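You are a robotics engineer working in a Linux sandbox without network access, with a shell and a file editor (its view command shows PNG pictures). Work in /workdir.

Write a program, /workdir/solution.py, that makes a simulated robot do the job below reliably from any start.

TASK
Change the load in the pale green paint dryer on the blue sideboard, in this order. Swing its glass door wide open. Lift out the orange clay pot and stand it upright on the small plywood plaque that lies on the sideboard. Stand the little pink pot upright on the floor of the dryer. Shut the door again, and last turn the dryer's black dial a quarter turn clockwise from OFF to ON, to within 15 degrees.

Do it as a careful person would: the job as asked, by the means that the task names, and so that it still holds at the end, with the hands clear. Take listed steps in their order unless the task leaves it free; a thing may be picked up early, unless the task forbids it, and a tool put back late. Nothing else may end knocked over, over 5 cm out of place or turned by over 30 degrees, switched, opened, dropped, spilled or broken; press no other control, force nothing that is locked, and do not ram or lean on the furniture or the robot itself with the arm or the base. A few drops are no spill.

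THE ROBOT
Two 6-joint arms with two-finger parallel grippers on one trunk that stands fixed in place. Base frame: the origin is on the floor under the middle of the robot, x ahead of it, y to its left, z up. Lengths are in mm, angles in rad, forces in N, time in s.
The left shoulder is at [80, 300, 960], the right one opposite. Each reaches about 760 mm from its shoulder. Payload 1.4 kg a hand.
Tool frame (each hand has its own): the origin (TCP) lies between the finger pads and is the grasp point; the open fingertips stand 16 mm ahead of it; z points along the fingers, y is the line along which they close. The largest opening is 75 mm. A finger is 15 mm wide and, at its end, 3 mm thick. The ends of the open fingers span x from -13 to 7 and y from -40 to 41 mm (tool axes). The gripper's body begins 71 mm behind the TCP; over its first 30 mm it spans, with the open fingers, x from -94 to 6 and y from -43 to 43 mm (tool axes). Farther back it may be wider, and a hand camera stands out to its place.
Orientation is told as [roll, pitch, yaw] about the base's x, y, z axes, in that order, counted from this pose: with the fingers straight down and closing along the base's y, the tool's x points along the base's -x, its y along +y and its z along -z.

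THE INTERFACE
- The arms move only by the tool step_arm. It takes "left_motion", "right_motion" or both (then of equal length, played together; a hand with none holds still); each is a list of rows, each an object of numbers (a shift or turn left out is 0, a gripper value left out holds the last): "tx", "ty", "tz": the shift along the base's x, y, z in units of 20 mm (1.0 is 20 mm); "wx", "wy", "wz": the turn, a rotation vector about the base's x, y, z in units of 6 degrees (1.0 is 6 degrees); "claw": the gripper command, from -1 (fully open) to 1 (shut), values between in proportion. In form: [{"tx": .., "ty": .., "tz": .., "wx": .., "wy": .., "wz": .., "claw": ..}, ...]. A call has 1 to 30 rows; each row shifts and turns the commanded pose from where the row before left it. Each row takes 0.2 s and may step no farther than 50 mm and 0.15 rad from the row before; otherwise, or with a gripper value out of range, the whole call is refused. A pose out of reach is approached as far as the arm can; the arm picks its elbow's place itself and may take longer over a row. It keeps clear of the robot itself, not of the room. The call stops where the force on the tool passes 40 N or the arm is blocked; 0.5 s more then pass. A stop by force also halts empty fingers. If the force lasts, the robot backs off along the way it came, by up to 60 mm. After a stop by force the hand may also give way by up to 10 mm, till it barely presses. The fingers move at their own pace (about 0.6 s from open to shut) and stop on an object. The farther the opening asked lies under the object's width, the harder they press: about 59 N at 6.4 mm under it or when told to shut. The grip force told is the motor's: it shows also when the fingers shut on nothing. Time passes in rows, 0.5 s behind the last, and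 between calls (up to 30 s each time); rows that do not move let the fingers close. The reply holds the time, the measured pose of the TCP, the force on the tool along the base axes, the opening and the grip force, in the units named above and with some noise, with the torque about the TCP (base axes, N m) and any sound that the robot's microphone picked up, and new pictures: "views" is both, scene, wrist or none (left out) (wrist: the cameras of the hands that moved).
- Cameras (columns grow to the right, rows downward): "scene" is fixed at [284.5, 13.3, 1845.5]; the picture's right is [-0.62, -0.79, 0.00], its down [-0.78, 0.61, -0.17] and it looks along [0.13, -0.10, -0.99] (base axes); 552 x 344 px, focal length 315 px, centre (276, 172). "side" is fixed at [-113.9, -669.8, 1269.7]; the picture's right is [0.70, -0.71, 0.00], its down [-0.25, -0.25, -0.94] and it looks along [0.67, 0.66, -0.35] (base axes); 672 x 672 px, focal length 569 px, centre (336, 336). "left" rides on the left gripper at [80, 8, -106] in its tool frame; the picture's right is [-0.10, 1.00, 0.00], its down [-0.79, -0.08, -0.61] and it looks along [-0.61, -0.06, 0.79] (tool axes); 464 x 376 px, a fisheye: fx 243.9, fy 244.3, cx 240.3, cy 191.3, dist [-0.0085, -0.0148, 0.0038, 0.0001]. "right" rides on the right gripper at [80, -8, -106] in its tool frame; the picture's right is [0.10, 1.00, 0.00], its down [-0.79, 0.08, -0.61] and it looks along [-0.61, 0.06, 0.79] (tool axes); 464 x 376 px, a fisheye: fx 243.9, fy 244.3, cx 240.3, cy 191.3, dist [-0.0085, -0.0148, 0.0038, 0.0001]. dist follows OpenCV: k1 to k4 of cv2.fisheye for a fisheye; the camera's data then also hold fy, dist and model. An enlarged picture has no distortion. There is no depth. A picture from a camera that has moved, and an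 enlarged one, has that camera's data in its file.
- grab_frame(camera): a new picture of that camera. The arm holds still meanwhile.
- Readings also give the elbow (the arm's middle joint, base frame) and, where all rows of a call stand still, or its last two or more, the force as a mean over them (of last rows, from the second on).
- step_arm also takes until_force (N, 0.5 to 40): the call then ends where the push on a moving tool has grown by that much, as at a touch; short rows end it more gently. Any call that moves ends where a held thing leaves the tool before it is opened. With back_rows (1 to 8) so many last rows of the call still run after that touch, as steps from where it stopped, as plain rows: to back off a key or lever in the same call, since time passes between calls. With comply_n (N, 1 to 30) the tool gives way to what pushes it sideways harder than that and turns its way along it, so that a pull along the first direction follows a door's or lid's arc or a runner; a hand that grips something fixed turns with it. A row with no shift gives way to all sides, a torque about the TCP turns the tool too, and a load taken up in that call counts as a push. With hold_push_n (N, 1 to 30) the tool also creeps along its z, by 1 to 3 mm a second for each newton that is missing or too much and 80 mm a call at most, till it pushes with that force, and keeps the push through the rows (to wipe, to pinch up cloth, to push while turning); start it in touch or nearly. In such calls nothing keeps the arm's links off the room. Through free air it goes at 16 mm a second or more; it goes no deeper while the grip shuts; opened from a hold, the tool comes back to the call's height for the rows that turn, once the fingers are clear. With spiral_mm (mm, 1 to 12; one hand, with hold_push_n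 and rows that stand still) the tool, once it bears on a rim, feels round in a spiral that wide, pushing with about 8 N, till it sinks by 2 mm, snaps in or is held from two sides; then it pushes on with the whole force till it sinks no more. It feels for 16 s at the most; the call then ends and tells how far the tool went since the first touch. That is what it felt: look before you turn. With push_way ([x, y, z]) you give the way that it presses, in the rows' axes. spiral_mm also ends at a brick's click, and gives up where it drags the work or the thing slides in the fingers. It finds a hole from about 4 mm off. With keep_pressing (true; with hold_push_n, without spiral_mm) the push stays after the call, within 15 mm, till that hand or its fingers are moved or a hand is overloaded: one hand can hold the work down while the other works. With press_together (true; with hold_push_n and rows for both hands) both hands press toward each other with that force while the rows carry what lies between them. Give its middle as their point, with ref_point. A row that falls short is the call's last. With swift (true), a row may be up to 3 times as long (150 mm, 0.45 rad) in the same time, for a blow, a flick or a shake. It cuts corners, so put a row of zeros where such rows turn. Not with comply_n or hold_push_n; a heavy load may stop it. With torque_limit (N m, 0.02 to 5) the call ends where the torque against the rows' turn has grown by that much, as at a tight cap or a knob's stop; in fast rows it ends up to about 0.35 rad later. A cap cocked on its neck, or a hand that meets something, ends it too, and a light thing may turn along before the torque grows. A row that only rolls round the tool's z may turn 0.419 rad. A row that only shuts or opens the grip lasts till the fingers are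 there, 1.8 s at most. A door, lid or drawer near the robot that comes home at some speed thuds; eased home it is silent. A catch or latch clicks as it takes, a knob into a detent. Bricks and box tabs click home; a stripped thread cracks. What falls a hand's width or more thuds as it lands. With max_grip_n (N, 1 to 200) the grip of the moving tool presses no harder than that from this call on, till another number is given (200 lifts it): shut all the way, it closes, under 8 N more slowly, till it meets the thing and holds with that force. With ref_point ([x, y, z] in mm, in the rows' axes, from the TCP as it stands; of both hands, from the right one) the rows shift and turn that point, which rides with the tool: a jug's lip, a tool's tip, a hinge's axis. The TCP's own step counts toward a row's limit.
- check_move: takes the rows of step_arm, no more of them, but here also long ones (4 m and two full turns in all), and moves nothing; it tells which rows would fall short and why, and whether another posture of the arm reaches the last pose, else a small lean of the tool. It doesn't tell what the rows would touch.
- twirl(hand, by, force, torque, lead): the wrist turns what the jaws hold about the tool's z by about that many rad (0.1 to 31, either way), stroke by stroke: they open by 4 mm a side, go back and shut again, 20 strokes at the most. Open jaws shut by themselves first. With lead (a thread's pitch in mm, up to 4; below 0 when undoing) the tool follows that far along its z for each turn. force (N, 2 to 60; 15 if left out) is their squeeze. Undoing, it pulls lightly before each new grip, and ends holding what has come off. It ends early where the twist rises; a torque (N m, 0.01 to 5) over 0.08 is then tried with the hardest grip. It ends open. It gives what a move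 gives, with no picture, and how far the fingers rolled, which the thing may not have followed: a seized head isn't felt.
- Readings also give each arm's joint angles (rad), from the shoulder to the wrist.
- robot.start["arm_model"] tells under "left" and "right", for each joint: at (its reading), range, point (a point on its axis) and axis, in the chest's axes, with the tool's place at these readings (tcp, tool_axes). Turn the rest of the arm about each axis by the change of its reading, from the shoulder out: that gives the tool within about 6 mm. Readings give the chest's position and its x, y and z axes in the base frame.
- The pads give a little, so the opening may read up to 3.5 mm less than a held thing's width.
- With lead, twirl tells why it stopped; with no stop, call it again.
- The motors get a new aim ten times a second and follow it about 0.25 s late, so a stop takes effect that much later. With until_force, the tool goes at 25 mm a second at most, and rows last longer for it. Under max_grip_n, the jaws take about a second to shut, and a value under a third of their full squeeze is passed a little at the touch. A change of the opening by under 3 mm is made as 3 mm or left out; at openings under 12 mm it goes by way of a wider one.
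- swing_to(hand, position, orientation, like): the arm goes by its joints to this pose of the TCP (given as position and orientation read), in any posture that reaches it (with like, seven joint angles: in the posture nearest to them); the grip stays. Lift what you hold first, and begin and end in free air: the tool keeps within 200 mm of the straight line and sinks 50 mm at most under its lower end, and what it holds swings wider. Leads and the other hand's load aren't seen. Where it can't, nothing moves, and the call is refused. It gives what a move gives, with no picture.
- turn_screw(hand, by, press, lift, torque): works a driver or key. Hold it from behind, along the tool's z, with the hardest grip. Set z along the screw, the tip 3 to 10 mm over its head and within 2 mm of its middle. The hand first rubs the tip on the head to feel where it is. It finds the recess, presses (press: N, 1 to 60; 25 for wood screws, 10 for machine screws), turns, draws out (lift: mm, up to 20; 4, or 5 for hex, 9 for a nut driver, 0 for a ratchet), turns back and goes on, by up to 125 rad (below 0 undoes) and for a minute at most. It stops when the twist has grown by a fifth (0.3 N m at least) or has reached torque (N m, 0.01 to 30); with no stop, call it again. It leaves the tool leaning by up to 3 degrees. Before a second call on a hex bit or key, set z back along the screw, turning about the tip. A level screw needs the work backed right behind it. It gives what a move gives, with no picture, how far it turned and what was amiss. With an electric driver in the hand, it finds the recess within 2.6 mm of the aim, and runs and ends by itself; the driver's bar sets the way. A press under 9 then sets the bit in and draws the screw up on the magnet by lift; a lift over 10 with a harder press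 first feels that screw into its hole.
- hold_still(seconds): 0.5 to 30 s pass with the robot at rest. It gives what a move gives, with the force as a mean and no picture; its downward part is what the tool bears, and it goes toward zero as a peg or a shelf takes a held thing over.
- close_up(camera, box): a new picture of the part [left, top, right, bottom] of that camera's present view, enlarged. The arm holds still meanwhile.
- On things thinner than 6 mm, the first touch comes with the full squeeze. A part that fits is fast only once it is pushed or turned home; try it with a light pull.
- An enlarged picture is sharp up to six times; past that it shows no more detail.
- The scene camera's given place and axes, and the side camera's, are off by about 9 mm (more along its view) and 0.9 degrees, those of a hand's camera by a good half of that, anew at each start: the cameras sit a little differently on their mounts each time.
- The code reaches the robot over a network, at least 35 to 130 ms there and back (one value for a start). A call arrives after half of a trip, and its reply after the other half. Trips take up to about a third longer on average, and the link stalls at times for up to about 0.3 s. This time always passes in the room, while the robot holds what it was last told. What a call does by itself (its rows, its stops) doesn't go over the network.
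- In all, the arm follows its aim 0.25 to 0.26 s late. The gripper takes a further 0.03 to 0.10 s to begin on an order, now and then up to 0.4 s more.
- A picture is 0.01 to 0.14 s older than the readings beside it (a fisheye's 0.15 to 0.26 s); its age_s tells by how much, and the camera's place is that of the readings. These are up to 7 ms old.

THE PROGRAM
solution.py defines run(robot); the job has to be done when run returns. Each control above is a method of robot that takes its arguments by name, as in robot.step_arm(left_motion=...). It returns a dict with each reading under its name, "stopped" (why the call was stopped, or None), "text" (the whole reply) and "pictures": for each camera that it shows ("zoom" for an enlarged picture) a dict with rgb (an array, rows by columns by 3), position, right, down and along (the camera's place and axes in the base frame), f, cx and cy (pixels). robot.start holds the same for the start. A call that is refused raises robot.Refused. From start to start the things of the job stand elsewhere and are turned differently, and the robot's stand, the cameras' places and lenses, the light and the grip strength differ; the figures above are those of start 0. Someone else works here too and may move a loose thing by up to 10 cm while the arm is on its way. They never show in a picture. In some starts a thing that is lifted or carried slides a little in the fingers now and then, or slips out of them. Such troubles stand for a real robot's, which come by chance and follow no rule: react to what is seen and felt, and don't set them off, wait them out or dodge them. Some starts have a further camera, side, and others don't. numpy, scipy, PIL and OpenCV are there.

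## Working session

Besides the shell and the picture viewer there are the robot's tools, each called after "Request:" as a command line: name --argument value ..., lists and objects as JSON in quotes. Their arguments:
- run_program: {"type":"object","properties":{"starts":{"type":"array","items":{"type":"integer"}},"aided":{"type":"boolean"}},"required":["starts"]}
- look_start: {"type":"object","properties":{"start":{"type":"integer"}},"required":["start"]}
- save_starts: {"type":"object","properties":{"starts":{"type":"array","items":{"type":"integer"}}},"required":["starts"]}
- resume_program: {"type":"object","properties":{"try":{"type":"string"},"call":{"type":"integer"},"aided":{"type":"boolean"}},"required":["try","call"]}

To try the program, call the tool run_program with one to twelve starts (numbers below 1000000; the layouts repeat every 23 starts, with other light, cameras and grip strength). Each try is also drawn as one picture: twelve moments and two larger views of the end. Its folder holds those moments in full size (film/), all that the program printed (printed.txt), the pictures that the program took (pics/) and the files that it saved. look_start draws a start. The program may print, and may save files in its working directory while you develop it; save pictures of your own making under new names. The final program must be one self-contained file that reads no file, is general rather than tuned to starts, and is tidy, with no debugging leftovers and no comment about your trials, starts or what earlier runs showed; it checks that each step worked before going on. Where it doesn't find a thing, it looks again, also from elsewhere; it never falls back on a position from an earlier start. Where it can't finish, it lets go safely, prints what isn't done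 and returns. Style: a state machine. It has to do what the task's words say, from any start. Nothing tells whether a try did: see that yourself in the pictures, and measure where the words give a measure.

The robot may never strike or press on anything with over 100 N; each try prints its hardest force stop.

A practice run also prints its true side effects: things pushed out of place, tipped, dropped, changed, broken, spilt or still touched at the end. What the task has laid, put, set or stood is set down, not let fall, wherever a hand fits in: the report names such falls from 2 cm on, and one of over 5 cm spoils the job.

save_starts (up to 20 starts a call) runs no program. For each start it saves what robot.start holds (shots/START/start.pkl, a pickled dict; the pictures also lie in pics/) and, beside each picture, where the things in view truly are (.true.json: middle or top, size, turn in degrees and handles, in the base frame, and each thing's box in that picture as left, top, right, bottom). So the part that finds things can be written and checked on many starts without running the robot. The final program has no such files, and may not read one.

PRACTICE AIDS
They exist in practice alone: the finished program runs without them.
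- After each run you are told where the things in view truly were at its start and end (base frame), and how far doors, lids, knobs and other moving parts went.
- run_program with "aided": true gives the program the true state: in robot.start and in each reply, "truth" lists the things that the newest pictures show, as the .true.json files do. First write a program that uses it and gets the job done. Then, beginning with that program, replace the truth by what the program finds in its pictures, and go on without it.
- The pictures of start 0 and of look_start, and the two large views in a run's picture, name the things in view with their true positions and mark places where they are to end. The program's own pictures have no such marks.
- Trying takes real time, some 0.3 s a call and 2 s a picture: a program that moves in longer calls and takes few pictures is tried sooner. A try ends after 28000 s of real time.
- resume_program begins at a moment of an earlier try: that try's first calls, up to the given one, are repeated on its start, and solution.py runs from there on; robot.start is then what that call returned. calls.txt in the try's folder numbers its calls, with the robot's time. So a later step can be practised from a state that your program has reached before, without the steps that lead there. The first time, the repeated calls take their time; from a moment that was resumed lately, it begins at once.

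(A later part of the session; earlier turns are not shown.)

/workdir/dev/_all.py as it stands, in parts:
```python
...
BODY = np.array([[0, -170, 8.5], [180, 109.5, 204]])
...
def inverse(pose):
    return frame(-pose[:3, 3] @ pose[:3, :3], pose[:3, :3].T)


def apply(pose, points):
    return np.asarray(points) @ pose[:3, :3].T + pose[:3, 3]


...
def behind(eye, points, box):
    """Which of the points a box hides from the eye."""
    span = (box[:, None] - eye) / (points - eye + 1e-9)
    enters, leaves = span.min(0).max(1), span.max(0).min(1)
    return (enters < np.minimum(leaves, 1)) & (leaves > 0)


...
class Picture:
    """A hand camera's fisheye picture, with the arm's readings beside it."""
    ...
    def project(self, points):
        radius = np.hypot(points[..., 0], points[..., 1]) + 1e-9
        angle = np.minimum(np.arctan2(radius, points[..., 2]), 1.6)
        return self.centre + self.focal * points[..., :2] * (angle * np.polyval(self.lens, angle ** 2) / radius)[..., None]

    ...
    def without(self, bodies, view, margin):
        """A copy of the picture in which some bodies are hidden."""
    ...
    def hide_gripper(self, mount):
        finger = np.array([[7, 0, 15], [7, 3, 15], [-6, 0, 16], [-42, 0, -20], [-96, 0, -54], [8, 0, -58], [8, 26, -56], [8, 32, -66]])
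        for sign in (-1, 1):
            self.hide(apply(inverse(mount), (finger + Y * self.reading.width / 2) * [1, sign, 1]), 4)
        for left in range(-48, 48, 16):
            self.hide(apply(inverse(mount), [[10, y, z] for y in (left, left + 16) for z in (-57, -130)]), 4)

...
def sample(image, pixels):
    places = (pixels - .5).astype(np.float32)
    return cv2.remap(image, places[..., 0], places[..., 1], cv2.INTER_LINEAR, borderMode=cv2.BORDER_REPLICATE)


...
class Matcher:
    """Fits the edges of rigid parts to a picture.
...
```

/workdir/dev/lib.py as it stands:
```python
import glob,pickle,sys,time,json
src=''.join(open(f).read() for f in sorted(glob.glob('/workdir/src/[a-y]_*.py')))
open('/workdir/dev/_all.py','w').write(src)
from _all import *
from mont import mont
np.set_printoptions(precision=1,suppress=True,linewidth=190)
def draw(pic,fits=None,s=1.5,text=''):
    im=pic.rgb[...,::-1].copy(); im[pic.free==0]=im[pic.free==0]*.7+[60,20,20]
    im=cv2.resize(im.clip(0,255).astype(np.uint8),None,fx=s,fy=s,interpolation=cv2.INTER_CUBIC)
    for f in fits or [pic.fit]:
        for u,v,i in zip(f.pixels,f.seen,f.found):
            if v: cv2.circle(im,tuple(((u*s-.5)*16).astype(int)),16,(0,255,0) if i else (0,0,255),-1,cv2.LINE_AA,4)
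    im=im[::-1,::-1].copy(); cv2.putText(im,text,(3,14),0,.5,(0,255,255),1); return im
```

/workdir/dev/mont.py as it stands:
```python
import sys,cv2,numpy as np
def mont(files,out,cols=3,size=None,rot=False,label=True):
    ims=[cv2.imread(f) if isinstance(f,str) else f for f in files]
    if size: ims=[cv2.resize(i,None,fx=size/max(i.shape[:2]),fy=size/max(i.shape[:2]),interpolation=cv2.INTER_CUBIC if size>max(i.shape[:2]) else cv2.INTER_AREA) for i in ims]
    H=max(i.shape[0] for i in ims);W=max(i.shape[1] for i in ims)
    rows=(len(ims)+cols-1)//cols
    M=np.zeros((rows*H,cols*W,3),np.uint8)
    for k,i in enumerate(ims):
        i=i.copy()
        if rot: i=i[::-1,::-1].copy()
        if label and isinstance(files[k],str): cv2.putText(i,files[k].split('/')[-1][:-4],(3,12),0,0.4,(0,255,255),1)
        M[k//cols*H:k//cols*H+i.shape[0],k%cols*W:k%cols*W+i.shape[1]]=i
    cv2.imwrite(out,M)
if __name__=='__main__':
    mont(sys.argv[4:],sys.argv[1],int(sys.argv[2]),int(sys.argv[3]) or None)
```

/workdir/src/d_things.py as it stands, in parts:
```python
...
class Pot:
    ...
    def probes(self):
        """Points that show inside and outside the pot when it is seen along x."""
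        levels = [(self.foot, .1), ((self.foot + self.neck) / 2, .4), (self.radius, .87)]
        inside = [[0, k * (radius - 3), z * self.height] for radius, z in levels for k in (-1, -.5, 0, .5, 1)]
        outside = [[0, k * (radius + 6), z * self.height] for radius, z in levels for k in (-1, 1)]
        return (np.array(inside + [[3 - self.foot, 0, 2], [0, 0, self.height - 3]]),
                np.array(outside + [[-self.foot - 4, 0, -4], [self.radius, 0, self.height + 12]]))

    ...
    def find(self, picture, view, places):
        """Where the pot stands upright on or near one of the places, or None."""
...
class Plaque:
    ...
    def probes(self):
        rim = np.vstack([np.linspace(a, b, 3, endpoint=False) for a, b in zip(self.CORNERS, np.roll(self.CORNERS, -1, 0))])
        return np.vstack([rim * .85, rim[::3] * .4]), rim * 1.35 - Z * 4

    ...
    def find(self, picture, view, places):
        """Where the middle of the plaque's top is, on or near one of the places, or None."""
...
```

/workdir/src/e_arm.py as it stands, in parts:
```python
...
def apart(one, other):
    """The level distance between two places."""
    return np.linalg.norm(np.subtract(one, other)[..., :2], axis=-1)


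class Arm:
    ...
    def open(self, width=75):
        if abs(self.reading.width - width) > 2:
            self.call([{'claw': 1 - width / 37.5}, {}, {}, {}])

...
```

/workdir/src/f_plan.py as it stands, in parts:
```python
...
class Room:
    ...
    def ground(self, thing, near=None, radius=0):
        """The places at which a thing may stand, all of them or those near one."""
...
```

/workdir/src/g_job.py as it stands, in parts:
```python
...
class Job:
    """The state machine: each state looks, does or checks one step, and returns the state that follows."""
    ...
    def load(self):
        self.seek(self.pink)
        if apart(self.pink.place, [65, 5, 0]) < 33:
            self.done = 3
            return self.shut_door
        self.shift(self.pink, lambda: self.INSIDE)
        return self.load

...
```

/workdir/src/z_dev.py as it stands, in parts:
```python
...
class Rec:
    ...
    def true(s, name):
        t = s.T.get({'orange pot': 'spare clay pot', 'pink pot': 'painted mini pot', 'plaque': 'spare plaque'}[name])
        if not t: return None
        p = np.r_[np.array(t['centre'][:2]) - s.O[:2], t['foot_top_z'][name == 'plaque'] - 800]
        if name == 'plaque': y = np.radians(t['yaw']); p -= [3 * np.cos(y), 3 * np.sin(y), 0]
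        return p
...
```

```bash
cd /workdir/runs; grep -h "close" 012_start15/notes.txt 012_start16/notes.txt 012_start18/notes.txt | awk '{printf "%s ", $NF}'; echo; grep -A12 "take right" 012_start9/notes.txt | head -16| cut -c1-160; for s in 7 8 17; do echo ---$s; grep -B9 -A7 "TROUBLE" 012_start$s/notes.txt | grep -v "sight" | cut -c1-150; done; echo; grep -m1 -A14 "== switch_on" 012_start15/notes.txt | cut -c1-150
```

```text
9.6 63.7 44.5 9.9 22.7 23.4 23.4 23.0 22.7 22.7 23.0 10.6 9.9 63.8 63.5 45.2 9.5 21.7 9.9 9.9 63.6 62.9 44.2 45.2 9.9 21.8 21.8 9.9 
[24 57s] take right orange pot [48.1  0.1 20.3] 177/y5/p27/h28/r0/a4
[27 69s] look right True 157 208 [-27.8 -10.4 102.3] w 75.0 F [-5.4 -5.6 -0.2] door 104.2 103.5
[27 69s]    sight orange pot 20 None true [ 71. -51.  20.] err None
[27 69s]    sight orange pot 130 [ 71.7 -50.6  19.8] true [ 71. -51.  20.] err [ 0.7  0.4 -0.2]
[27 69s] == unload
[27 69s] TROUBLE the orange pot cannot be reached
[27 69s] == let_go
[27 69s] == unload
[29 74s] look right True 289 359 [-198.3  -90.6  150.9] w 75.0 F [3.3 3.1 0.2] door 104.0 103.5
[29 74s]    sight orange pot 0 [ 73.2 -49.4  19.3] true [ 71. -51.  20.] err [ 2.2  1.6 -0.7]
[29 74s] TROUBLE the orange pot cannot be reached
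[29 74s] == let_go
[29 74s] == unload
---7
[105 214s]       miss [-0.3 -1.2 -1.1]
[106 217s] close 45.2
[107 218s]       miss [ 0.5 -0.9  0.3]
[108 219s] look left True 146 175 [-51.3 -17.9  32.5] w 45.2 F [ 0.4 -0.5 -2.2] door 105.5 104.9
[108 219s]    held [20.8 -0.6 13.4] at [-51.3 -18.5   7.7] lean [ 0.1 -0.3] true [-53. -18.   7.] 0
[109 222s]       miss [ 1.5 -1.3  2. ]
[110 222s] look left True 120 143 [-0.5 -8.7 56.1] w 45.2 F [-5.9  2.8  0. ] door 105.4 104.9
[110 222s]    held [27.   0.8 17.6] at [ 0.3 -8.1 23.8] lean [-2.   0.6] true [-1. -8. 22.] 3
[110 222s] TROUBLE the pink pot cannot be set down as it is held
[110 222s] == let_go
[111 223s] look left True 121 145 [-0.5 -9.  56. ] w 45.2 F [-6.1  3.1  0.2] door 105.4 104.9
[111 223s]    held [26.9  1.1 17.4] at [ 0.2 -8.1 23.9] lean [-3.   0.9] true [-1. -8. 22.] 3
[112 226s]       miss [ -9.    4.7 -21.9]
[113 228s]       miss [ -9.4   5.2 -21. ]
[114 230s]       miss [ -9.2   6.7 -20.2]
[115 231s] == load
---8
[93 204s]       miss [-0.5  0.4 -2.5]
[94 205s] look left True 208 244 [-93.5  -0.6  44.5] w 60.8 F [ 0.8 -0.6 -2.6] door 105.7 105.1
[95 207s]       miss [-1.1  0.1 -3.4]
[96 208s]       miss [-1.1 -0.6 -0.8]
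[97 211s] close 45.0
[98 212s]       miss [-0.5  0.2 -1.8]
[99 213s] look left True 130 171 [-50.7 -21.7  42. ] w 45.0 F [ 0.7  0.7 -2.3] door 105.7 105.1
[99 213s]    held [30.7  0.2 13.1] at [-52.5 -20.5   8.8] lean [-0.3 -0. ] true [-54. -21.   8.] 0
[99 213s] TROUBLE the pink pot cannot be set down as it is held
[99 213s] == let_go
[100 214s] look left True 141 175 [-50.8 -21.5  42.2] w 45.0 F [ 1.4 -0.1 -1.9] door 105.7 105.1
[100 214s]    held [30.6 -0.  13.3] at [-52.5 -20.6   8.9] lean [ 0.2 -0.3] true [-54. -21.   8.] 0
[101 215s]       miss [-1.1  0.9 -0.9]
[102 217s] == load
[102 217s] take left pink pot [-52.7 -20.3   8.9] 195/y-28/p32/h25/r0/a4
[104 226s] look left True 258 303 [-122.    12.9   90.1] w 61.9 F [-0.9  0.2  0.5] door 105.7 105.1
---17
[60 132s]       miss [-1.2  0.1 -1.6]
[61 133s]       miss [-1.  -0.8 -1.1]
[62 136s] close 44.6
[63 137s]       miss [ 0.8 -0.9  0.9]
[64 138s] look right True 132 168 [  -7.5 -269.2   37.8] w 44.6 F [ 0.8  0.1 -2.1] door 103.7 102.8
[64 138s]    held [28.   0.7 11.9] at [  -9.8 -268.6    7.5] lean [0. 0.] true [ -15. -270.    6.] 0
[65 142s]       miss [1.9 0.5 1.7]
[66 143s] look right True 148 227 [ -66.1 -177.5   40.9] w 44.6 F [-3.4 -2.3  1.4] door 103.6 102.8
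[66 143s]    held [30.1  0.2  9.5] at [ -71.5 -177.9    9.8] lean [0.  0.3] true [ -74. -180.    9.] 1
[66 143s] TROUBLE the pink pot cannot be set down as it is held
[66 143s] == let_go
[67 144s] look right True 143 226 [ -66.2 -177.7   40.9] w 44.6 F [-3.5 -1.   0.8] door 103.6 102.8
[67 144s]    held [30.3  0.2  8.9] at [ -72.2 -178.2    9.8] lean [-0.4  0.3] true [ -74. -180.    9.] 1
[68 146s]       miss [-0.7 -1.8 -2.3]
[69 147s] == load
[69 147s] take right pink pot [ -71.6 -178.1    9.7] 219/y13/p27/h31/r0/a4
[71 154s] look right True 310 381 [-147.9 -195.    95.6] w 61.4 F [ 0.1 -0.3  1.9] door 103.7 102.8

[89 191s] == switch_on
[93 205s] look right True 177 211 [ -79.5 -131.8   86.6] w 35.8 F [-1.3 -1.3  1.1] door 0.0 0.0
[93 205s] dial 2 0.0
[94 206s]       miss [-1.5 -3.4 -5.1]
[95 207s]       miss [-0.3  1.4 -0.6]
[96 208s] look right True 136 161 [ -54.  -129.7   83.2] w 35.8 F [0.3 0.4 1.9] door -0.1 0.0
[97 210s]       miss [ 0.8 -0.6 -2.8]
[98 211s]       miss [-0.3 -0.8 -1.7]
[99 212s]       miss [-1.1 -0.6 -1.9]
[100 213s]       miss [-0.7 -0.9 -1.2]
[101 216s] close 22.7
[101 216s] TROUBLE the fingers missed the dial
[101 216s] == let_go
[102 217s] == switch_on
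[105 222s] look right True 175 213 [ -83.9 -131.    78.5] w 34.6 F [-1.4 -1.4  2.3] door -0.1 0.0
```

```bash
cd /workdir/dev; cat > data.py <<'E'
from lib import *
NAMES={'orange pot':'spare clay pot','pink pot':'painted mini pot','plaque':'spare plaque'}
def true(a,name):
    t=a['T'].get(NAMES[name])
    if not t: return None
    p=np.r_[np.array(t['centre'][:2])-a['O'][:2],t['foot_top_z'][name=='plaque']-800]
    if name=='plaque': y=np.radians(t['yaw']); p-=[3*np.cos(y),3*np.sin(y),0]
    return p
def looks(*pats):
    for pat in pats:
        for d in sorted(glob.glob(f'../runs/{pat}/looks.pkl')):
            log=pickle.load(open(d.replace('looks','log'),'rb'))
            for a in pickle.load(open(d,'rb')):
                a['run']=d.split('/')[2]; a['r']=log[a['k']][2]; a['start']=log[0][2]; yield a
def pic(a):
    p=Picture(a['r'],a['side']); p.hide_gripper(a['M']); return p
def crop(p,fits,c,text,s=2,w=200,h=150):
    im=p.rgb[...,::-1].copy(); im=255*(im/255)**.6; im[p.free==0]=im[p.free==0]*.8+[40,10,10]
    im=cv2.resize(im.clip(0,255).astype(np.uint8),None,fx=s,fy=s,interpolation=cv2.INTER_CUBIC)
    for f in fits:
        for u,v,i in zip(f.pixels,f.seen,f.found):
            if v: cv2.circle(im,tuple(((u*s-.5)*16).astype(int)),16,(0,255,0) if i else (0,0,255),-1,cv2.LINE_AA,4)
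    im=cv2.getRectSubPix(im,(2*w,2*h),tuple(float(x) for x in c*s))[::-1,::-1].copy(); cv2.putText(im,text,(3,14),0,.45,(0,255,255),1); return im
FITS=[]
_f=Matcher.fit
def _g(self,*a,**k):
    r=_f(self,*a,**k); FITS.append(r); return r
Matcher.fit=_g
E
cat > t19.py <<'E'
from data import *
which=sys.argv[1]; pats=sys.argv[2:]; ims=[]; rows=[]
for a in looks(*pats):
    class R: start=a['start']
    j=Job(R); j.belief.state=a['state']; th={'pink':j.pink,'clay':j.clay,'plaque':j.plaque}[which]
    tr=true(a,th.name)
    if tr is None: continue
    eye=a['C'][:3,3]; d=np.linalg.norm(tr-eye)
    if d>420 or (a['held'] is not None and apart(a['tool'][:3,3],tr)<20 and which!='plaque'): continue
    if which!='plaque' and tr[2]>15 and (a['state'][7]<90 or not -90<np.interp(0,[eye[0],tr[0]],[eye[1],tr[1]])-th.radius or eye[1]>110): continue
    if behind(eye,tr[None]+Z*10,BODY)[0] and tr[2]<15: continue
    p=pic(a); V=inverse(a['C']); bodies=[b for b in a['bodies'] if which=='plaque' or abs(np.ptp(b[:,2])-th.height)>7]
    p=p.without(bodies,V,3); px=p.project(apply(V,tr+th.probes()[0]))
    vis=sample(p.free,px[None]).mean()
    if vis<.5: continue
    j.plaque.place=true(a,'plaque'); FITS.clear(); f=th.find(p,V,j.room.ground(th,tr,130))
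    e=None if f is None else f-tr; best=max(FITS,key=lambda f:f.found.sum()) if FITS else None
    rows.append(np.r_[d,eye[2]-tr[2],vis,[np.nan]*3 if e is None else e])
    if e is None or np.abs(e).max()>5:
        t=f"{a['run'][:3]}_{a['run'][9:]} {a['k']} h{eye[2]-tr[2]:.0f} v{vis:.1f} {e}"+(f" {best.found.sum()}/{best.seen.sum()}" if best else '')
        ims.append(crop(p,[best] if best else [],px.mean(0),t,1.6,135,100))
D=np.array(rows); ok=~np.isnan(D[:,3]); E=np.abs(D[ok,3:]).max(1); print(which,len(D),'missed',(~ok).sum(),'>5:',(E>5).sum(),'>10:',(E>10).sum(),'mean',D[ok,3:].mean(0),'std',D[ok,3:].std(0))
if ims: mont(ims[::max(1,-(-len(ims)//30))],f'{which}.png',6)
E
(python t19.py pink '01[12]_*' & python t19.py clay '01[12]_*'; wait); python t19.py plaque '01[12]_*'
```

```text
clay 181 missed 10 >5: 19 >10: 9 mean [-0.9  0.5  0.4] std [3.  4.8 1. ]
pink 298 missed 12 >5: 56 >10: 22 mean [ 1.3 -0.7  0.3] std [7.5 6.9 0.9]
plaque 91 missed 33 >5: 3 >10: 1 mean [-0.1 -0.4  0.5] std [3.3 2.4 0.7]
```

View /workdir/dev/pink.png

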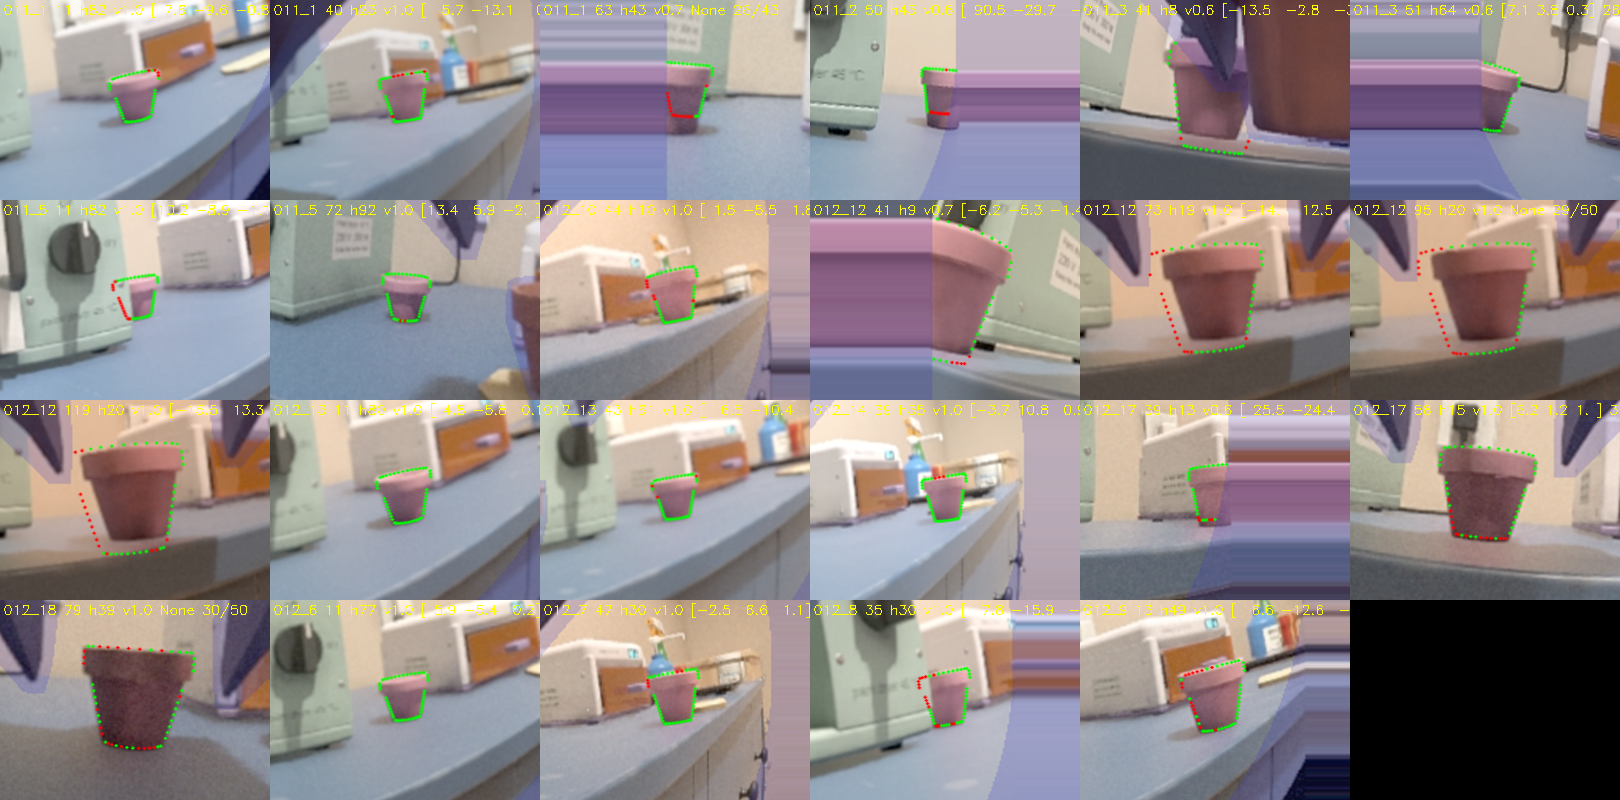

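```bash
cd /workdir; ls; wc -l src/*; cat dev/mk.sh; cat src/a_base.py src/b_pic.py
```

```text
dev
pics
runs
shots
solution.py
src
start0
  158 src/a_base.py
  182 src/b_pic.py
  205 src/c_site.py
  148 src/d_things.py
  127 src/e_arm.py
  144 src/f_plan.py
  335 src/g_job.py
   62 src/z_dev.py
 1361 total
#!/bin/bash
cd /workdir; cat src/[a-y]_*.py > solution.py; [ "$1" = final ] || cat src/z_dev.py >> solution.py; python -c "import solution"
"""Change the load in the paint dryer and switch it on.

Lengths are in mm. The site frame stands on the sideboard under the dryer's front face: x leads into the
dryer, y to the left, z up. The joints' readings are some degrees off, so each look fits the dryer's known
edges to a hand camera's picture and corrects a filter over the site's place and the joints' offsets.
"""
import copy
from collections import namedtuple
from itertools import product

import cv2
import numpy as np
from scipy import ndimage
from scipy.spatial.transform import Rotation

X, Y, Z = np.eye(3)

# The dryer, in the site frame; a box is its lowest and its highest corner.
BODY = np.array([[0, -170, 8.5], [180, 109.5, 204]])
DISPLAY = np.array([[0, -158, 132.6], [0, -102.2, 151.6]])
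CAVITY = np.array([[0, -90.3, 20], [172, 100.2, 191]])
DOOR = np.array([[-9.6, -87.6, 21.2], [-3, 108.5, 192.4]])
PANE = np.array([[-9.6, -72.5, 36.5], [-3, 94.9, 176.7]])
BAR = np.array([[-44.7, -84.8, 72], [-35.3, -75.3, 138]])
HANDLE = np.array([[-46, -86, 58], [-10, -74, 152]])
HINGE = np.array([-6, 111, 0])
GRIP = np.array([-40, -80, 98])
DIAL = np.array([0, -130, 80])
DIAL_RADIUS = 17.3
KNOB = np.array([[-24, -148, 62], [0, -112, 98]])
ROUNDING = 1.4
FLOOR = 20
SLAB = 18.3

# Weights on red, green and blue that bring out one side of an edge.
BRIGHT = np.array([.33, .34, .33])
GREEN = np.array([-.7, 1.4, -.7])
BLUE = np.array([-.7, 0, .7])
CREAM = np.array([1, -.3, 0])
UNTINTED = np.array([.1, -1.1, 1])


class Trouble(Exception):
    """A step could not be done."""


# ---------------------------------------------------------------- geometry

def turn(vector):
    return cv2.Rodrigues(np.asarray(vector, float))[0]


def frame(place=(0, 0, 0), axes=np.eye(3)):
    pose = np.eye(4)
    pose[:3, :3], pose[:3, 3] = axes, place
    return pose


def about(point, vector):
    axes = turn(vector)
    return frame(point - axes @ point, axes)


def inverse(pose):
    return frame(-pose[:3, 3] @ pose[:3, :3], pose[:3, :3].T)


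def apply(pose, points):
    return np.asarray(points) @ pose[:3, :3].T + pose[:3, 3]


def gap(start, end):
    """The shift and the rotation vector that lead from one pose to another."""
    return np.r_[end[:3, 3] - start[:3, 3], Rotation.from_matrix(end[:3, :3] @ start[:3, :3].T).as_rotvec()]


def moved(pose, step):
    return frame(pose[:3, 3] + step[:3], turn(step[3:]) @ pose[:3, :3])


def aim(place, yaw, pitch):
    """A tool pose whose fingers close level and point along yaw, pitched down; both in degrees."""
    return frame(place, turn(Z * np.radians(yaw)) @ turn(Y * np.radians(pitch + 90)))


def slopes(function, x, steps):
    """The numerical Jacobian of a function."""
    value = function(x)
    return np.stack([(function(x + step) - value) / step.sum() for step in np.diag(steps)], -1)


def behind(eye, points, box):
    """Which of the points a box hides from the eye."""
    span = (box[:, None] - eye) / (points - eye + 1e-9)
    enters, leaves = span.min(0).max(1), span.max(0).min(1)
    return (enters < np.minimum(leaves, 1)) & (leaves > 0)


class Chain:
    """One arm's kinematics in the base frame."""
    JOINTS = [0, 1, 3, 4, 5, 6]
    LEAST_ELBOW = .45

    def __init__(self, start, side):
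        model = start['arm_model'][side]
        self.rest, self.range, self.points, axes = (np.array(model[key], float)[self.JOINTS]
                                                    for key in ('at', 'range', 'point', 'axis'))
        self.range += [.03, -.03]
        self.range[2, 0] = self.LEAST_ELBOW
        self.axes = axes / np.linalg.norm(axes, axis=1)[:, None]
        self.chest = frame(start['chest position'], square(start['chest axes']))
        self.tool = frame(model['tcp'], square(model['tool_axes']))

    def links(self, joints):
        poses = [self.chest]
        for point, axis, angle in zip(self.points, self.axes, joints - self.rest):
            poses.append(poses[-1] @ about(point, axis * angle))
        return poses

    def forward(self, joints):
        return self.links(joints)[-1] @ self.tool

    def solve(self, pose, joints, offsets):
        """The readings at which joints with these offsets bring the tool to a pose; None if out of reach."""
        lever = np.array([1, 1, 1, 150, 150, 150])
        for _ in range(40):
            links = self.links(joints + offsets)
            tool = links[-1] @ self.tool
            error = gap(tool, pose) * lever
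            if np.abs(error).max() < .05:
                return joints
            axes = np.array([link[:3, :3] @ axis for link, axis in zip(links, self.axes)])
            points = np.array([apply(link, point) for link, point in zip(links, self.points)])
            jacobian = np.hstack([np.cross(axes, tool[:3, 3] - points), axes]) * lever
            step = np.linalg.solve(jacobian @ jacobian.T + 20 * np.eye(6), jacobian @ error)
            before, joints = joints, np.clip(joints + step * min(1, .4 / np.abs(step).max()), *self.range.T)
            if np.abs(joints - before).max() < 1e-5 * np.abs(error).max():
                break
        return None


def square(rows):
    """The rotation nearest to three axes given as rows."""
    left, _, right = np.linalg.svd(np.array(rows, float).T)
    return left @ right


class Reading:
    """What one reply tells of one arm."""

    def __init__(self, reply, side):
        axes = Rotation.from_euler('xyz', reply[side + '_orientation']).as_matrix() @ np.diag([-1, 1, -1])
        self.pose = frame(reply[side + '_position'], axes)
        self.joints = np.array(reply[side + '_joint angles'])[Chain.JOINTS]
        self.width = reply[side + '_grip_width']
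        self.force = np.array(reply[side + '_contact_force'])


# ---------------------------------------------------------------- pictures

class Picture:
    """A hand camera's fisheye picture, with the arm's readings beside it."""

    def __init__(self, reply, side):
        shot = reply['pictures'][side]
        self.side, self.reading = side, Reading(reply, side)
        self.rgb = shot['rgb'].astype(np.float32)
        self.focal, self.centre = np.array([shot['f'], shot['fy']]), np.array([shot['cx'], shot['cy']])
        self.lens = np.r_[np.array(shot['dist'])[::-1], 1]
        camera = frame(shot['position'], square([shot['right'], shot['down'], shot['along']]))
        self.mount = inverse(self.reading.pose) @ camera
        hsv = cv2.cvtColor(cv2.GaussianBlur(self.rgb, (0, 0), .8) / 255, cv2.COLOR_RGB2HSV)
        self.hue, self.saturation, self.value = hsv.transpose(2, 0, 1)
        rows, columns = np.indices(self.hue.shape) + .5
        self.free = np.zeros(self.hue.shape, np.uint8)
        self.free[3:-3, 3:-3] = 1
        self.free[np.hypot(columns - self.centre[0], rows - self.centre[1]) > 238] = 0

    def project(self, points):
        radius = np.hypot(points[..., 0], points[..., 1]) + 1e-9
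        angle = np.minimum(np.arctan2(radius, points[..., 2]), 1.6)
        return self.centre + self.focal * points[..., :2] * (angle * np.polyval(self.lens, angle ** 2) / radius)[..., None]

    def rays(self, pixels):
        flat = (pixels - self.centre) / self.focal
        angle = radius = np.linalg.norm(flat, axis=-1, keepdims=True) + 1e-9
        for _ in range(6):
            angle = radius / np.polyval(self.lens, angle ** 2)
        return np.concatenate([np.sin(angle) * flat / radius, np.cos(angle)], -1)

    def hide(self, points, margin):
        """Take a small convex body out of what the picture shows; its points are in the camera's frame."""
        mask = np.zeros_like(self.free)
        cv2.fillConvexPoly(mask, cv2.convexHull(self.project(points).astype(np.int32)), 1)
        self.free[cv2.dilate(mask, np.ones((2 * margin + 1,) * 2, np.uint8)) > 0] = 0

    def without(self, bodies, view, margin):
        """A copy of the picture in which some bodies are hidden."""
        picture = copy.copy(self)
        picture.free = self.free.copy()
        for points in (apply(view, body) for body in bodies):
            if points[:, 2].min() > 0:
                picture.hide(points, margin)
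        return picture

    def hide_gripper(self, mount):
        finger = np.array([[7, 0, 15], [7, 3, 15], [-6, 0, 16], [-42, 0, -20], [-96, 0, -54], [8, 0, -58], [8, 26, -56], [8, 32, -66]])
        for sign in (-1, 1):
            self.hide(apply(inverse(mount), (finger + Y * self.reading.width / 2) * [1, sign, 1]), 4)
        for left in range(-48, 48, 16):
            self.hide(apply(inverse(mount), [[10, y, z] for y in (left, left + 16) for z in (-57, -130)]), 4)

    def tinted(self, hue, spread, palest, deepest):
        """The mask of the pixels of a colour."""
        near = np.abs((self.hue - hue + 180) % 360 - 180) < spread
        return near & (self.saturation > palest) & (self.saturation < deepest) & (self.value > .08)

    def greenish(self):
        """The mask of the pixels that are greener than the room, whatever the light's colour."""
        smooth = cv2.GaussianBlur(self.rgb, (0, 0), 1.5)
        green = smooth @ GREEN / (smooth @ BRIGHT + 20)
        return (green > np.median(green[self.free > 0]) + .07) & (smooth[..., 0] < 235) & (self.free > 0)

    def fingertips(self):
        """Where the fingertips are in the tool's frame, and where they show against a brighter ground."""
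        tips = np.array([[7, sign * (self.reading.width / 2 + 1.6), 13] for sign in (-1, 1)])
        pixels = []
        for guess in self.project(apply(inverse(self.mount), tips)):
            left, top = (guess - [28, 24]).astype(int)
            grey = cv2.resize(self.rgb[top:top + 56, left:left + 56].mean(2), None, fx=4, fy=4, interpolation=cv2.INTER_CUBIC)
            dark, bright = np.percentile(grey[-40:], 5), np.median(grey[:120])
            labels = ndimage.label(grey < (dark + bright) / 2)[0]
            rows, columns = np.nonzero(labels == np.bincount(labels[-1], minlength=2)[1:].argmax() + 1)
            if bright < 1.5 * dark or not len(rows) or rows.min() == 0 or np.ptp(columns[rows < rows.min() + 24]) > 40:
                return None
            pixels.append([left + (columns[rows < rows.min() + 6].mean() + .5) / 4, top + rows.min() / 4])
        return tips, np.array(pixels)


def blobs(mask, least):
    """The pixels of each patch in a mask that has at least so many, the largest first."""
    labels, count = ndimage.label(mask)
    sizes = np.bincount(labels.ravel())[1:]
    return [np.argwhere(labels == k + 1)[:, ::-1] + .5 for k in np.argsort(-sizes) if sizes[k] >= least]


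def sample(image, pixels):
    places = (pixels - .5).astype(np.float32)
    return cv2.remap(image, places[..., 0], places[..., 1], cv2.INTER_LINEAR, borderMode=cv2.BORDER_REPLICATE)


# ---------------------------------------------------------------- fitting edges

def edge(start, end, inward, colour, spacing=7):
    """Samples along an edge, a row each: place, tangent, the way to its more coloured side, that colour."""
    start, end = np.asarray(start, float), np.asarray(end, float)
    length = np.linalg.norm(end - start)
    count = max(1, int(length / spacing))
    places = start + np.outer((np.arange(count) + 1) / (count + 1), end - start)
    return np.hstack([places, np.tile(np.r_[(end - start) / length, inward, colour], (count, 1))])


Fit = namedtuple('Fit', 'state cover seen found pixels')


class Matcher:
    """Fits the edges of rigid parts to a picture.

    poses(state) gives each part's pose in the camera's frame, edges(state) each part's visible samples.
    A shaded thing's colour begins inset pixels inside its true outline.
    """

    def __init__(self, picture, poses, edges, steps, inset=0):
        self.picture, self.poses, self.edges, self.steps, self.inset = picture, poses, edges, steps, inset

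    def linearise(self, state):
        parts = self.edges(state)

        def pixels(x, columns=None):
            return self.picture.project(np.vstack([apply(pose, part[:, :3] + (part[:, columns] if columns else 0))
                                                   for pose, part in zip(self.poses(x), parts)]))
        places = pixels(state)
        tangents = pixels(state, slice(3, 6)) - places
        normals = tangents[:, ::-1] * [-1, 1] / (np.linalg.norm(tangents, axis=1)[:, None] + 1e-9)
        normals *= np.sign(((pixels(state, slice(6, 9)) - places) * normals).sum(1))[:, None]
        jacobian = np.einsum('nik,ni->nk', slopes(pixels, state, self.steps), normals)
        return places + self.inset * normals, normals, np.vstack(parts)[:, 9:], jacobian

    def contrast(self, places, normals, colours, reach):
        """How steeply each sample's colour rises along its normal, at every half pixel within reach."""
        lines = places[:, None] + np.arange(-reach - 1, reach + 1.1, .5)[:, None] * normals[:, None]
        profile = np.einsum('nkc,nc->nk', sample(self.picture.rgb, lines), colours)
        return (profile[:, 4:] - profile[:, :-4]) / 2 * sample(self.picture.free, lines[:, 2:-2])

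    def search(self, state, cover, reach=40):
        """The best match anywhere within the prior, by a random search that narrows down."""
        places, normals, colours, jacobian = self.linearise(state)
        rise = self.contrast(places, normals, colours, reach)
        peaks = np.tanh(rise / 6) * (rise > 1.5) * (rise == ndimage.maximum_filter1d(rise, 7))
        root = np.linalg.cholesky(cover)
        visible = peaks.any(1)
        if visible.sum() < 6:
            return state
        peaks = peaks[visible]
        shifts, sizes, ways = np.linalg.svd(jacobian[visible] @ root, full_matrices=False)
        count = max(1, (sizes > .2 * np.sqrt(len(peaks))).sum())
        shifts, sizes, ways = shifts[:, :count], sizes[:count], ways[:count]
        random = np.random.default_rng(0)
        tries = random.normal(size=(4000, count)) * 1.3
        for blur in (4, 3, 2.2, 1.6, 1.2, .9):
            field = ndimage.grey_dilation(peaks, structure=-.5 * (np.arange(-12, 13)[None] / (2 * blur)) ** 2).clip(0)
            index = np.rint(2 * (tries * sizes @ shifts.T + reach)).astype(int).clip(0, 4 * reach)
            score = field[np.arange(len(field)), index].sum(1) - .8 * (tries ** 2).sum(1)
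            best = tries[np.argsort(-score)[:40]]
            spread = np.minimum(.7, .45 * blur * np.sqrt(len(peaks)) / sizes)
            tries = np.repeat(best, 40, 0) + random.normal(size=(1600, count)) * spread * random.random((1600, 1))
        return state + root @ ways.T @ best[0]

    def fit(self, prior, cover, noise, start=None):
        state = self.search(prior, cover) if start is None else start
        weight = np.linalg.inv(cover)
        for reach in (5, 4, 3, 2, 2):
            places, normals, colours, jacobian = self.linearise(state)
            rise = self.contrast(places, normals, colours, reach)
            offsets = np.arange(-reach, reach + .1, .5)
            tops = (rise[:, 1:-1] >= rise[:, :-2]) & (rise[:, 1:-1] > rise[:, 2:]) & (rise[:, 1:-1] > 2)
            index = (tops * np.sqrt(rise[:, 1:-1].clip(0)) * np.exp(-(offsets[1:-1] / reach) ** 2)).argmax(1) + 1
            before, top, after = (rise[np.arange(len(rise)), index + k] for k in (-1, 0, 1))
            error = offsets[index] + .25 * (before - after) / np.minimum(before - 2 * top + after, -1e-6)
            seen = sample(self.picture.free, places[:, None])[:, 0] > 0
            usable = tops.any(1) & seen
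            step = np.zeros(len(state))
            for scale in (2, 1.4, 1, 1, 1):
                trust = usable / (1 + ((error - jacobian @ step) / (scale * reach / 2.5)) ** 2) ** 2 / noise ** 2
                information = weight + jacobian.T * trust @ jacobian
                step = np.linalg.solve(information, jacobian.T @ (trust * error) + weight @ (prior - state))
            state = state + step
        return Fit(state, np.linalg.inv(information), seen, usable & (np.abs(error - jacobian @ step) < 1.2), places)
```

```bash
cd /workdir; cat src/c_site.py
```

```text
# ---------------------------------------------------------------- the dryer and the sideboard

def swung(angle):
    """The door's pose when it is open by so many degrees."""
    return about(HINGE, -Z * np.radians(angle))


def outline(box, eye, colour, rounding):
    """The samples of the silhouette of a box with rounded edges."""
    edges = []
    for along in range(3):
        i, j = (along + 1) % 3, (along + 2) % 3
        for a, b in np.ndindex(2, 2):
            inward, start, span = np.zeros(3), box[0].copy(), np.eye(3)[along] * np.ptp(box[:, along])
            inward[[i, j]] = 1 - 2 * a, 1 - 2 * b
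            start[[i, j]] = box[a, i], box[b, j]
            faces = (eye - start) * inward < 0
            if faces[i] != faces[j]:
                across = np.cross(span, eye - start)
                start += rounding * (inward - across * np.sign(across @ inward) / np.linalg.norm(across))
                edges.append(edge(start, start + span, inward, colour))
    return np.vstack(edges)


def rectangle(box, x, colours, inward):
    """The samples of a box's right, left, lower and upper edge in a plane across x."""
    (_, right, low), (_, left, high) = box
    ends = [((right, low), (right, high), Y), ((left, low), (left, high), -Y),
            ((right, low), (left, low), Z), ((right, high), (left, high), -Z)]
    return [edge([x, *start], [x, *end], inward * way, colour) for (start, end, way), colour in zip(ends, colours)]


def body_edges(eye, shut):
    box = outline(BODY, eye, GREEN, ROUNDING)
    edges = rectangle(DISPLAY, 0, [GREEN, GREEN, BRIGHT, BRIGHT], -1)
    if shut:
        edges.append(box[(box[:, 0] > 5) | (box[:, 2] > DOOR[1, 2] + 5) | (box[:, 1] < DOOR[0, 1] - 5)])
    else:
        back = np.vstack(rectangle(CAVITY, CAVITY[1, 0], [GREEN + .4 * BRIGHT] * 4, -1))
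        mouth = eye + (back[:, :3] - eye) * eye[0] / (eye[0] - CAVITY[1, 0])
        through = ((mouth > CAVITY[0] + 2) & (mouth < CAVITY[1] - 2))[:, 1:].all(1)
        edges += [box, back[through], *rectangle(CAVITY, 0, [BRIGHT] * 4, -1)[::3]]
    for angle in np.arange(0, 2 * np.pi, np.pi / 8):
        out = np.array([0, np.cos(angle), np.sin(angle)])
        place = DIAL + DIAL_RADIUS * out
        if (eye - place) @ out > 0 and out[2] > -.3:
            edges.append(np.r_[place, np.cross(X, out), out, BRIGHT])
    return np.vstack(edges)


def door_edges(eye, shut):
    """The samples of the door's frame and of its handle, for an eye in the door's frame."""
    near, far = DOOR[:, 0] if eye[0] < DOOR[0, 0] else DOOR[::-1, 0]
    colours = [CREAM if shut else UNTINTED] * 4
    edges = []
    for front, back in zip(rectangle(PANE, near, colours, -1), rectangle(PANE, far, colours, -1)):
        edges.append(front if (front[0, :3] - eye) @ front[0, 6:9] < 0 else back)
    if shut:
        edges += [front for front in rectangle(DOOR, near, colours, 1) if (front[0, :3] - eye) @ front[0, 6:9] < 0]
    frame_edges = np.vstack(edges)
    edges = [frame_edges[~behind(eye, frame_edges[:, :3], HANDLE)]]
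    if eye[0] < DOOR[0, 0]:
        middle, radius = BAR.mean(0) * [1, 1, 0], np.ptp(BAR[:, 0]) / 2
        out = np.cross(Z, eye - middle) / np.linalg.norm((eye - middle)[:2])
        edges += [edge(*(middle + way * radius + np.outer(BAR[:, 2], Z)), way, BRIGHT, 5) for way in (out, -out)]
    return np.vstack(edges)


class Belief:
    """A Kalman filter over the site's place, the sideboard's edges, the door's angle and the arms' errors."""
    SITE, FRONT, BACK, END, ANGLE = slice(0, 4), 4, 5, 6, 7
    OFFSETS = {'left': slice(8, 14), 'right': slice(20, 26)}
    MOUNT = {'left': slice(14, 20), 'right': slice(26, 32)}

    def __init__(self, start):
        self.chains = {side: Chain(start, side) for side in self.OFFSETS}
        self.joints = {side: Reading(start, side).joints for side in self.OFFSETS}
        arm = [.035] * 6 + [3, 3, 7] + [.009] * 3
        spread = np.array([300, 300, 200, .2, 40, 80, 80, .3] + arm + arm)
        self.state, self.cover = np.zeros(32), np.diag(spread ** 2)
        self.state[[self.FRONT, self.BACK, self.END]] = -100, 350, 200
        self.steps = np.array([.1, .1, .1, 1e-4, .1, .1, .1, .02] + 2 * ([1e-4] * 6 + [.1] * 3 + [1e-4] * 3))

    def site(self, state=None):
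        x = (self.state if state is None else state)[self.SITE]
        return frame(x[:3], turn(Z * x[3]))

    def tool(self, side, reading, state=None):
        """The tool's true pose in the site frame."""
        state, chain = self.state if state is None else state, self.chains[side]
        error = chain.forward(reading.joints + state[self.OFFSETS[side]]) @ inverse(chain.forward(reading.joints))
        return inverse(self.site(state)) @ error @ reading.pose

    def mount(self, picture, state=None):
        error = (self.state if state is None else state)[self.MOUNT[picture.side]]
        return picture.mount @ frame(error[:3], turn(error[3:]))

    def camera(self, picture, state=None):
        return self.tool(picture.side, picture.reading, state) @ self.mount(picture, state)

    def update(self, miss, noise, start=None):
        """Take in a measurement, given as what a state misses it by; tells the largest miss that is left."""
        state = self.state if start is None else start
        for _ in range(4):
            jacobian = slopes(miss, state, self.steps)
            gain = self.cover @ jacobian.T @ np.linalg.inv(jacobian @ self.cover @ jacobian.T + noise ** 2 * np.eye(len(jacobian)))
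            state = self.state - gain @ (miss(state) + jacobian @ (self.state - state))
        if np.abs(miss(state)).max() > 4 * noise:
            return False
        self.state, self.cover = state, self.cover - gain @ jacobian @ self.cover
        return True

    def loosen(self, index, spread):
        self.cover[index, index] += np.diag(np.square(spread)) if np.ndim(spread) else spread ** 2

    def calibrate(self, picture):
        """Find how the camera sits on its hand from where it sees the fingertips."""
        found = picture.fingertips()
        return found is not None and self.update(
            lambda x: (picture.project(apply(inverse(self.mount(picture, x)), found[0])) - found[1]).ravel(), .4)

    def spot(self, picture):
        """Find the dryer roughly, by the extent of the largest green patch."""
        picture.hide_gripper(self.mount(picture))
        patches = blobs(ndimage.binary_dilation(ndimage.binary_opening(picture.greenish()), iterations=6), 2500)
        if not patches:
            return False
        ways = np.array([[np.cos(a), np.sin(a)] for a in np.arange(0, 2 * np.pi, np.pi / 4)])
        extent = (patches[0] @ ways.T).max(0) - [6, 4] * 4
        corners = np.array([[BODY[i, 0], BODY[j, 1], BODY[k, 2]] for i, j, k in np.ndindex(2, 2, 2)])
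        distance = picture.focal[1] * np.ptp(BODY[:, 2]) / (extent[2] + extent[6]) + BODY[1, 0] / 2
        start = self.state.copy()
        start[:3] = apply(picture.reading.pose @ picture.mount, distance * picture.rays(patches[0].mean(0))) - BODY.mean(0)
        if not self.state[:3].any():
            self.state = start
        return self.update(lambda x: (picture.project(apply(inverse(self.camera(picture, x)), corners)) @ ways.T).max(0) - extent, 6, start)

    def parts(self, state):
        return [np.eye(4), swung(state[self.ANGLE]), frame(X * state[self.FRONT]), frame(X * state[self.BACK]),
                frame(Y * state[self.END])]

    def visible(self, eye, state, sideboard):
        front, back, end, angle = state[[self.FRONT, self.BACK, self.END, self.ANGLE]]
        poses = self.parts(state)
        to_door = inverse(poses[1])
        parts = [body_edges(eye, angle < 25), door_edges(apply(to_door, eye), angle < 25),
                 np.vstack([edge([0, end, z], [0, -700, z], Z, BRIGHT, 15) for z in (0, -SLAB)]),
                 edge([0, end, 0], [0, -700, 0], -X, BLUE, 15), edge([front, 0, 0], [back, 0, 0], -Y, BLUE, 15)]
        for k in (0, 2, 3, 4):
            points = apply(poses[k], parts[k][:, :3])
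            hidden = np.any([behind(apply(to_door, eye), apply(to_door, points), box) for box in (HANDLE, DOOR + [[-2], [2]])], 0)
            if k:
                hidden |= behind(eye, points, BODY + [[-10], [10]]) | (not sideboard)
            parts[k] = parts[k][~hidden]
        return parts

    def observe(self, picture, bodies=(), sideboard=True):
        """Correct the filter by the edges in a picture; tells whether they matched."""
        side = picture.side
        travel = np.abs(picture.reading.joints - self.joints[side])
        self.joints[side] = picture.reading.joints
        self.loosen(self.OFFSETS[side], np.full(6, .002 + .008 * min(1, travel.max())))
        self.loosen(self.SITE, np.array([.3, .3, .05, .001]))
        picture.hide_gripper(self.mount(picture))
        picture = picture.without(bodies, inverse(self.camera(picture)), 5)

        def poses(state):
            view = inverse(self.camera(picture, state))
            return [view @ pose for pose in self.parts(state)]
        matcher = Matcher(picture, poses, lambda state: self.visible(self.camera(picture, state)[:3, 3], state, sideboard), self.steps)
        fit = matcher.fit(self.state, self.cover, 1.5)
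        if fit.found.sum() < max(30, .5 * fit.seen.sum()):
            return False
        self.state, self.cover = fit.state, (fit.cover + fit.cover.T) / 2
        return True

    def acquire(self, picture):
        """Find the dryer in a hand's first picture; tells whether that worked."""
        before = self.state, self.cover.copy()
        first = not self.state[:3].any()
        if self.spot(picture) and (not first or self.observe(picture, sideboard=False)) and self.observe(picture):
            return True
        self.state, self.cover = before
        return False

    @property
    def door(self):
        return self.state[self.ANGLE]

    def expect_door(self, angle, spread):
        self.state[self.ANGLE] = angle
        self.cover[self.ANGLE] = self.cover[:, self.ANGLE] = 0
        self.loosen(self.ANGLE, spread)

    def dial(self, picture):
        """How many degrees clockwise the dial's white mark stands from OFF, or None."""
        angles = np.arange(-60, 151)
        ways = np.c_[np.zeros(len(angles)), -np.sin(np.radians(angles)), np.cos(np.radians(angles))]
        points = DIAL + X * KNOB[0, 0] + ways[:, None] * np.arange(8, 13.1, .5)[:, None]
        pixels = picture.project(apply(inverse(self.camera(picture)), points))
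        shine = ndimage.gaussian_filter1d(sample(picture.rgb.mean(2), pixels).mean(1), 3)
        mark = shine[30:-30] / (np.maximum(shine[:-60], shine[60:]) + 3)
        return angles[30 + mark.argmax()] if mark.max() > 1.4 else None
```

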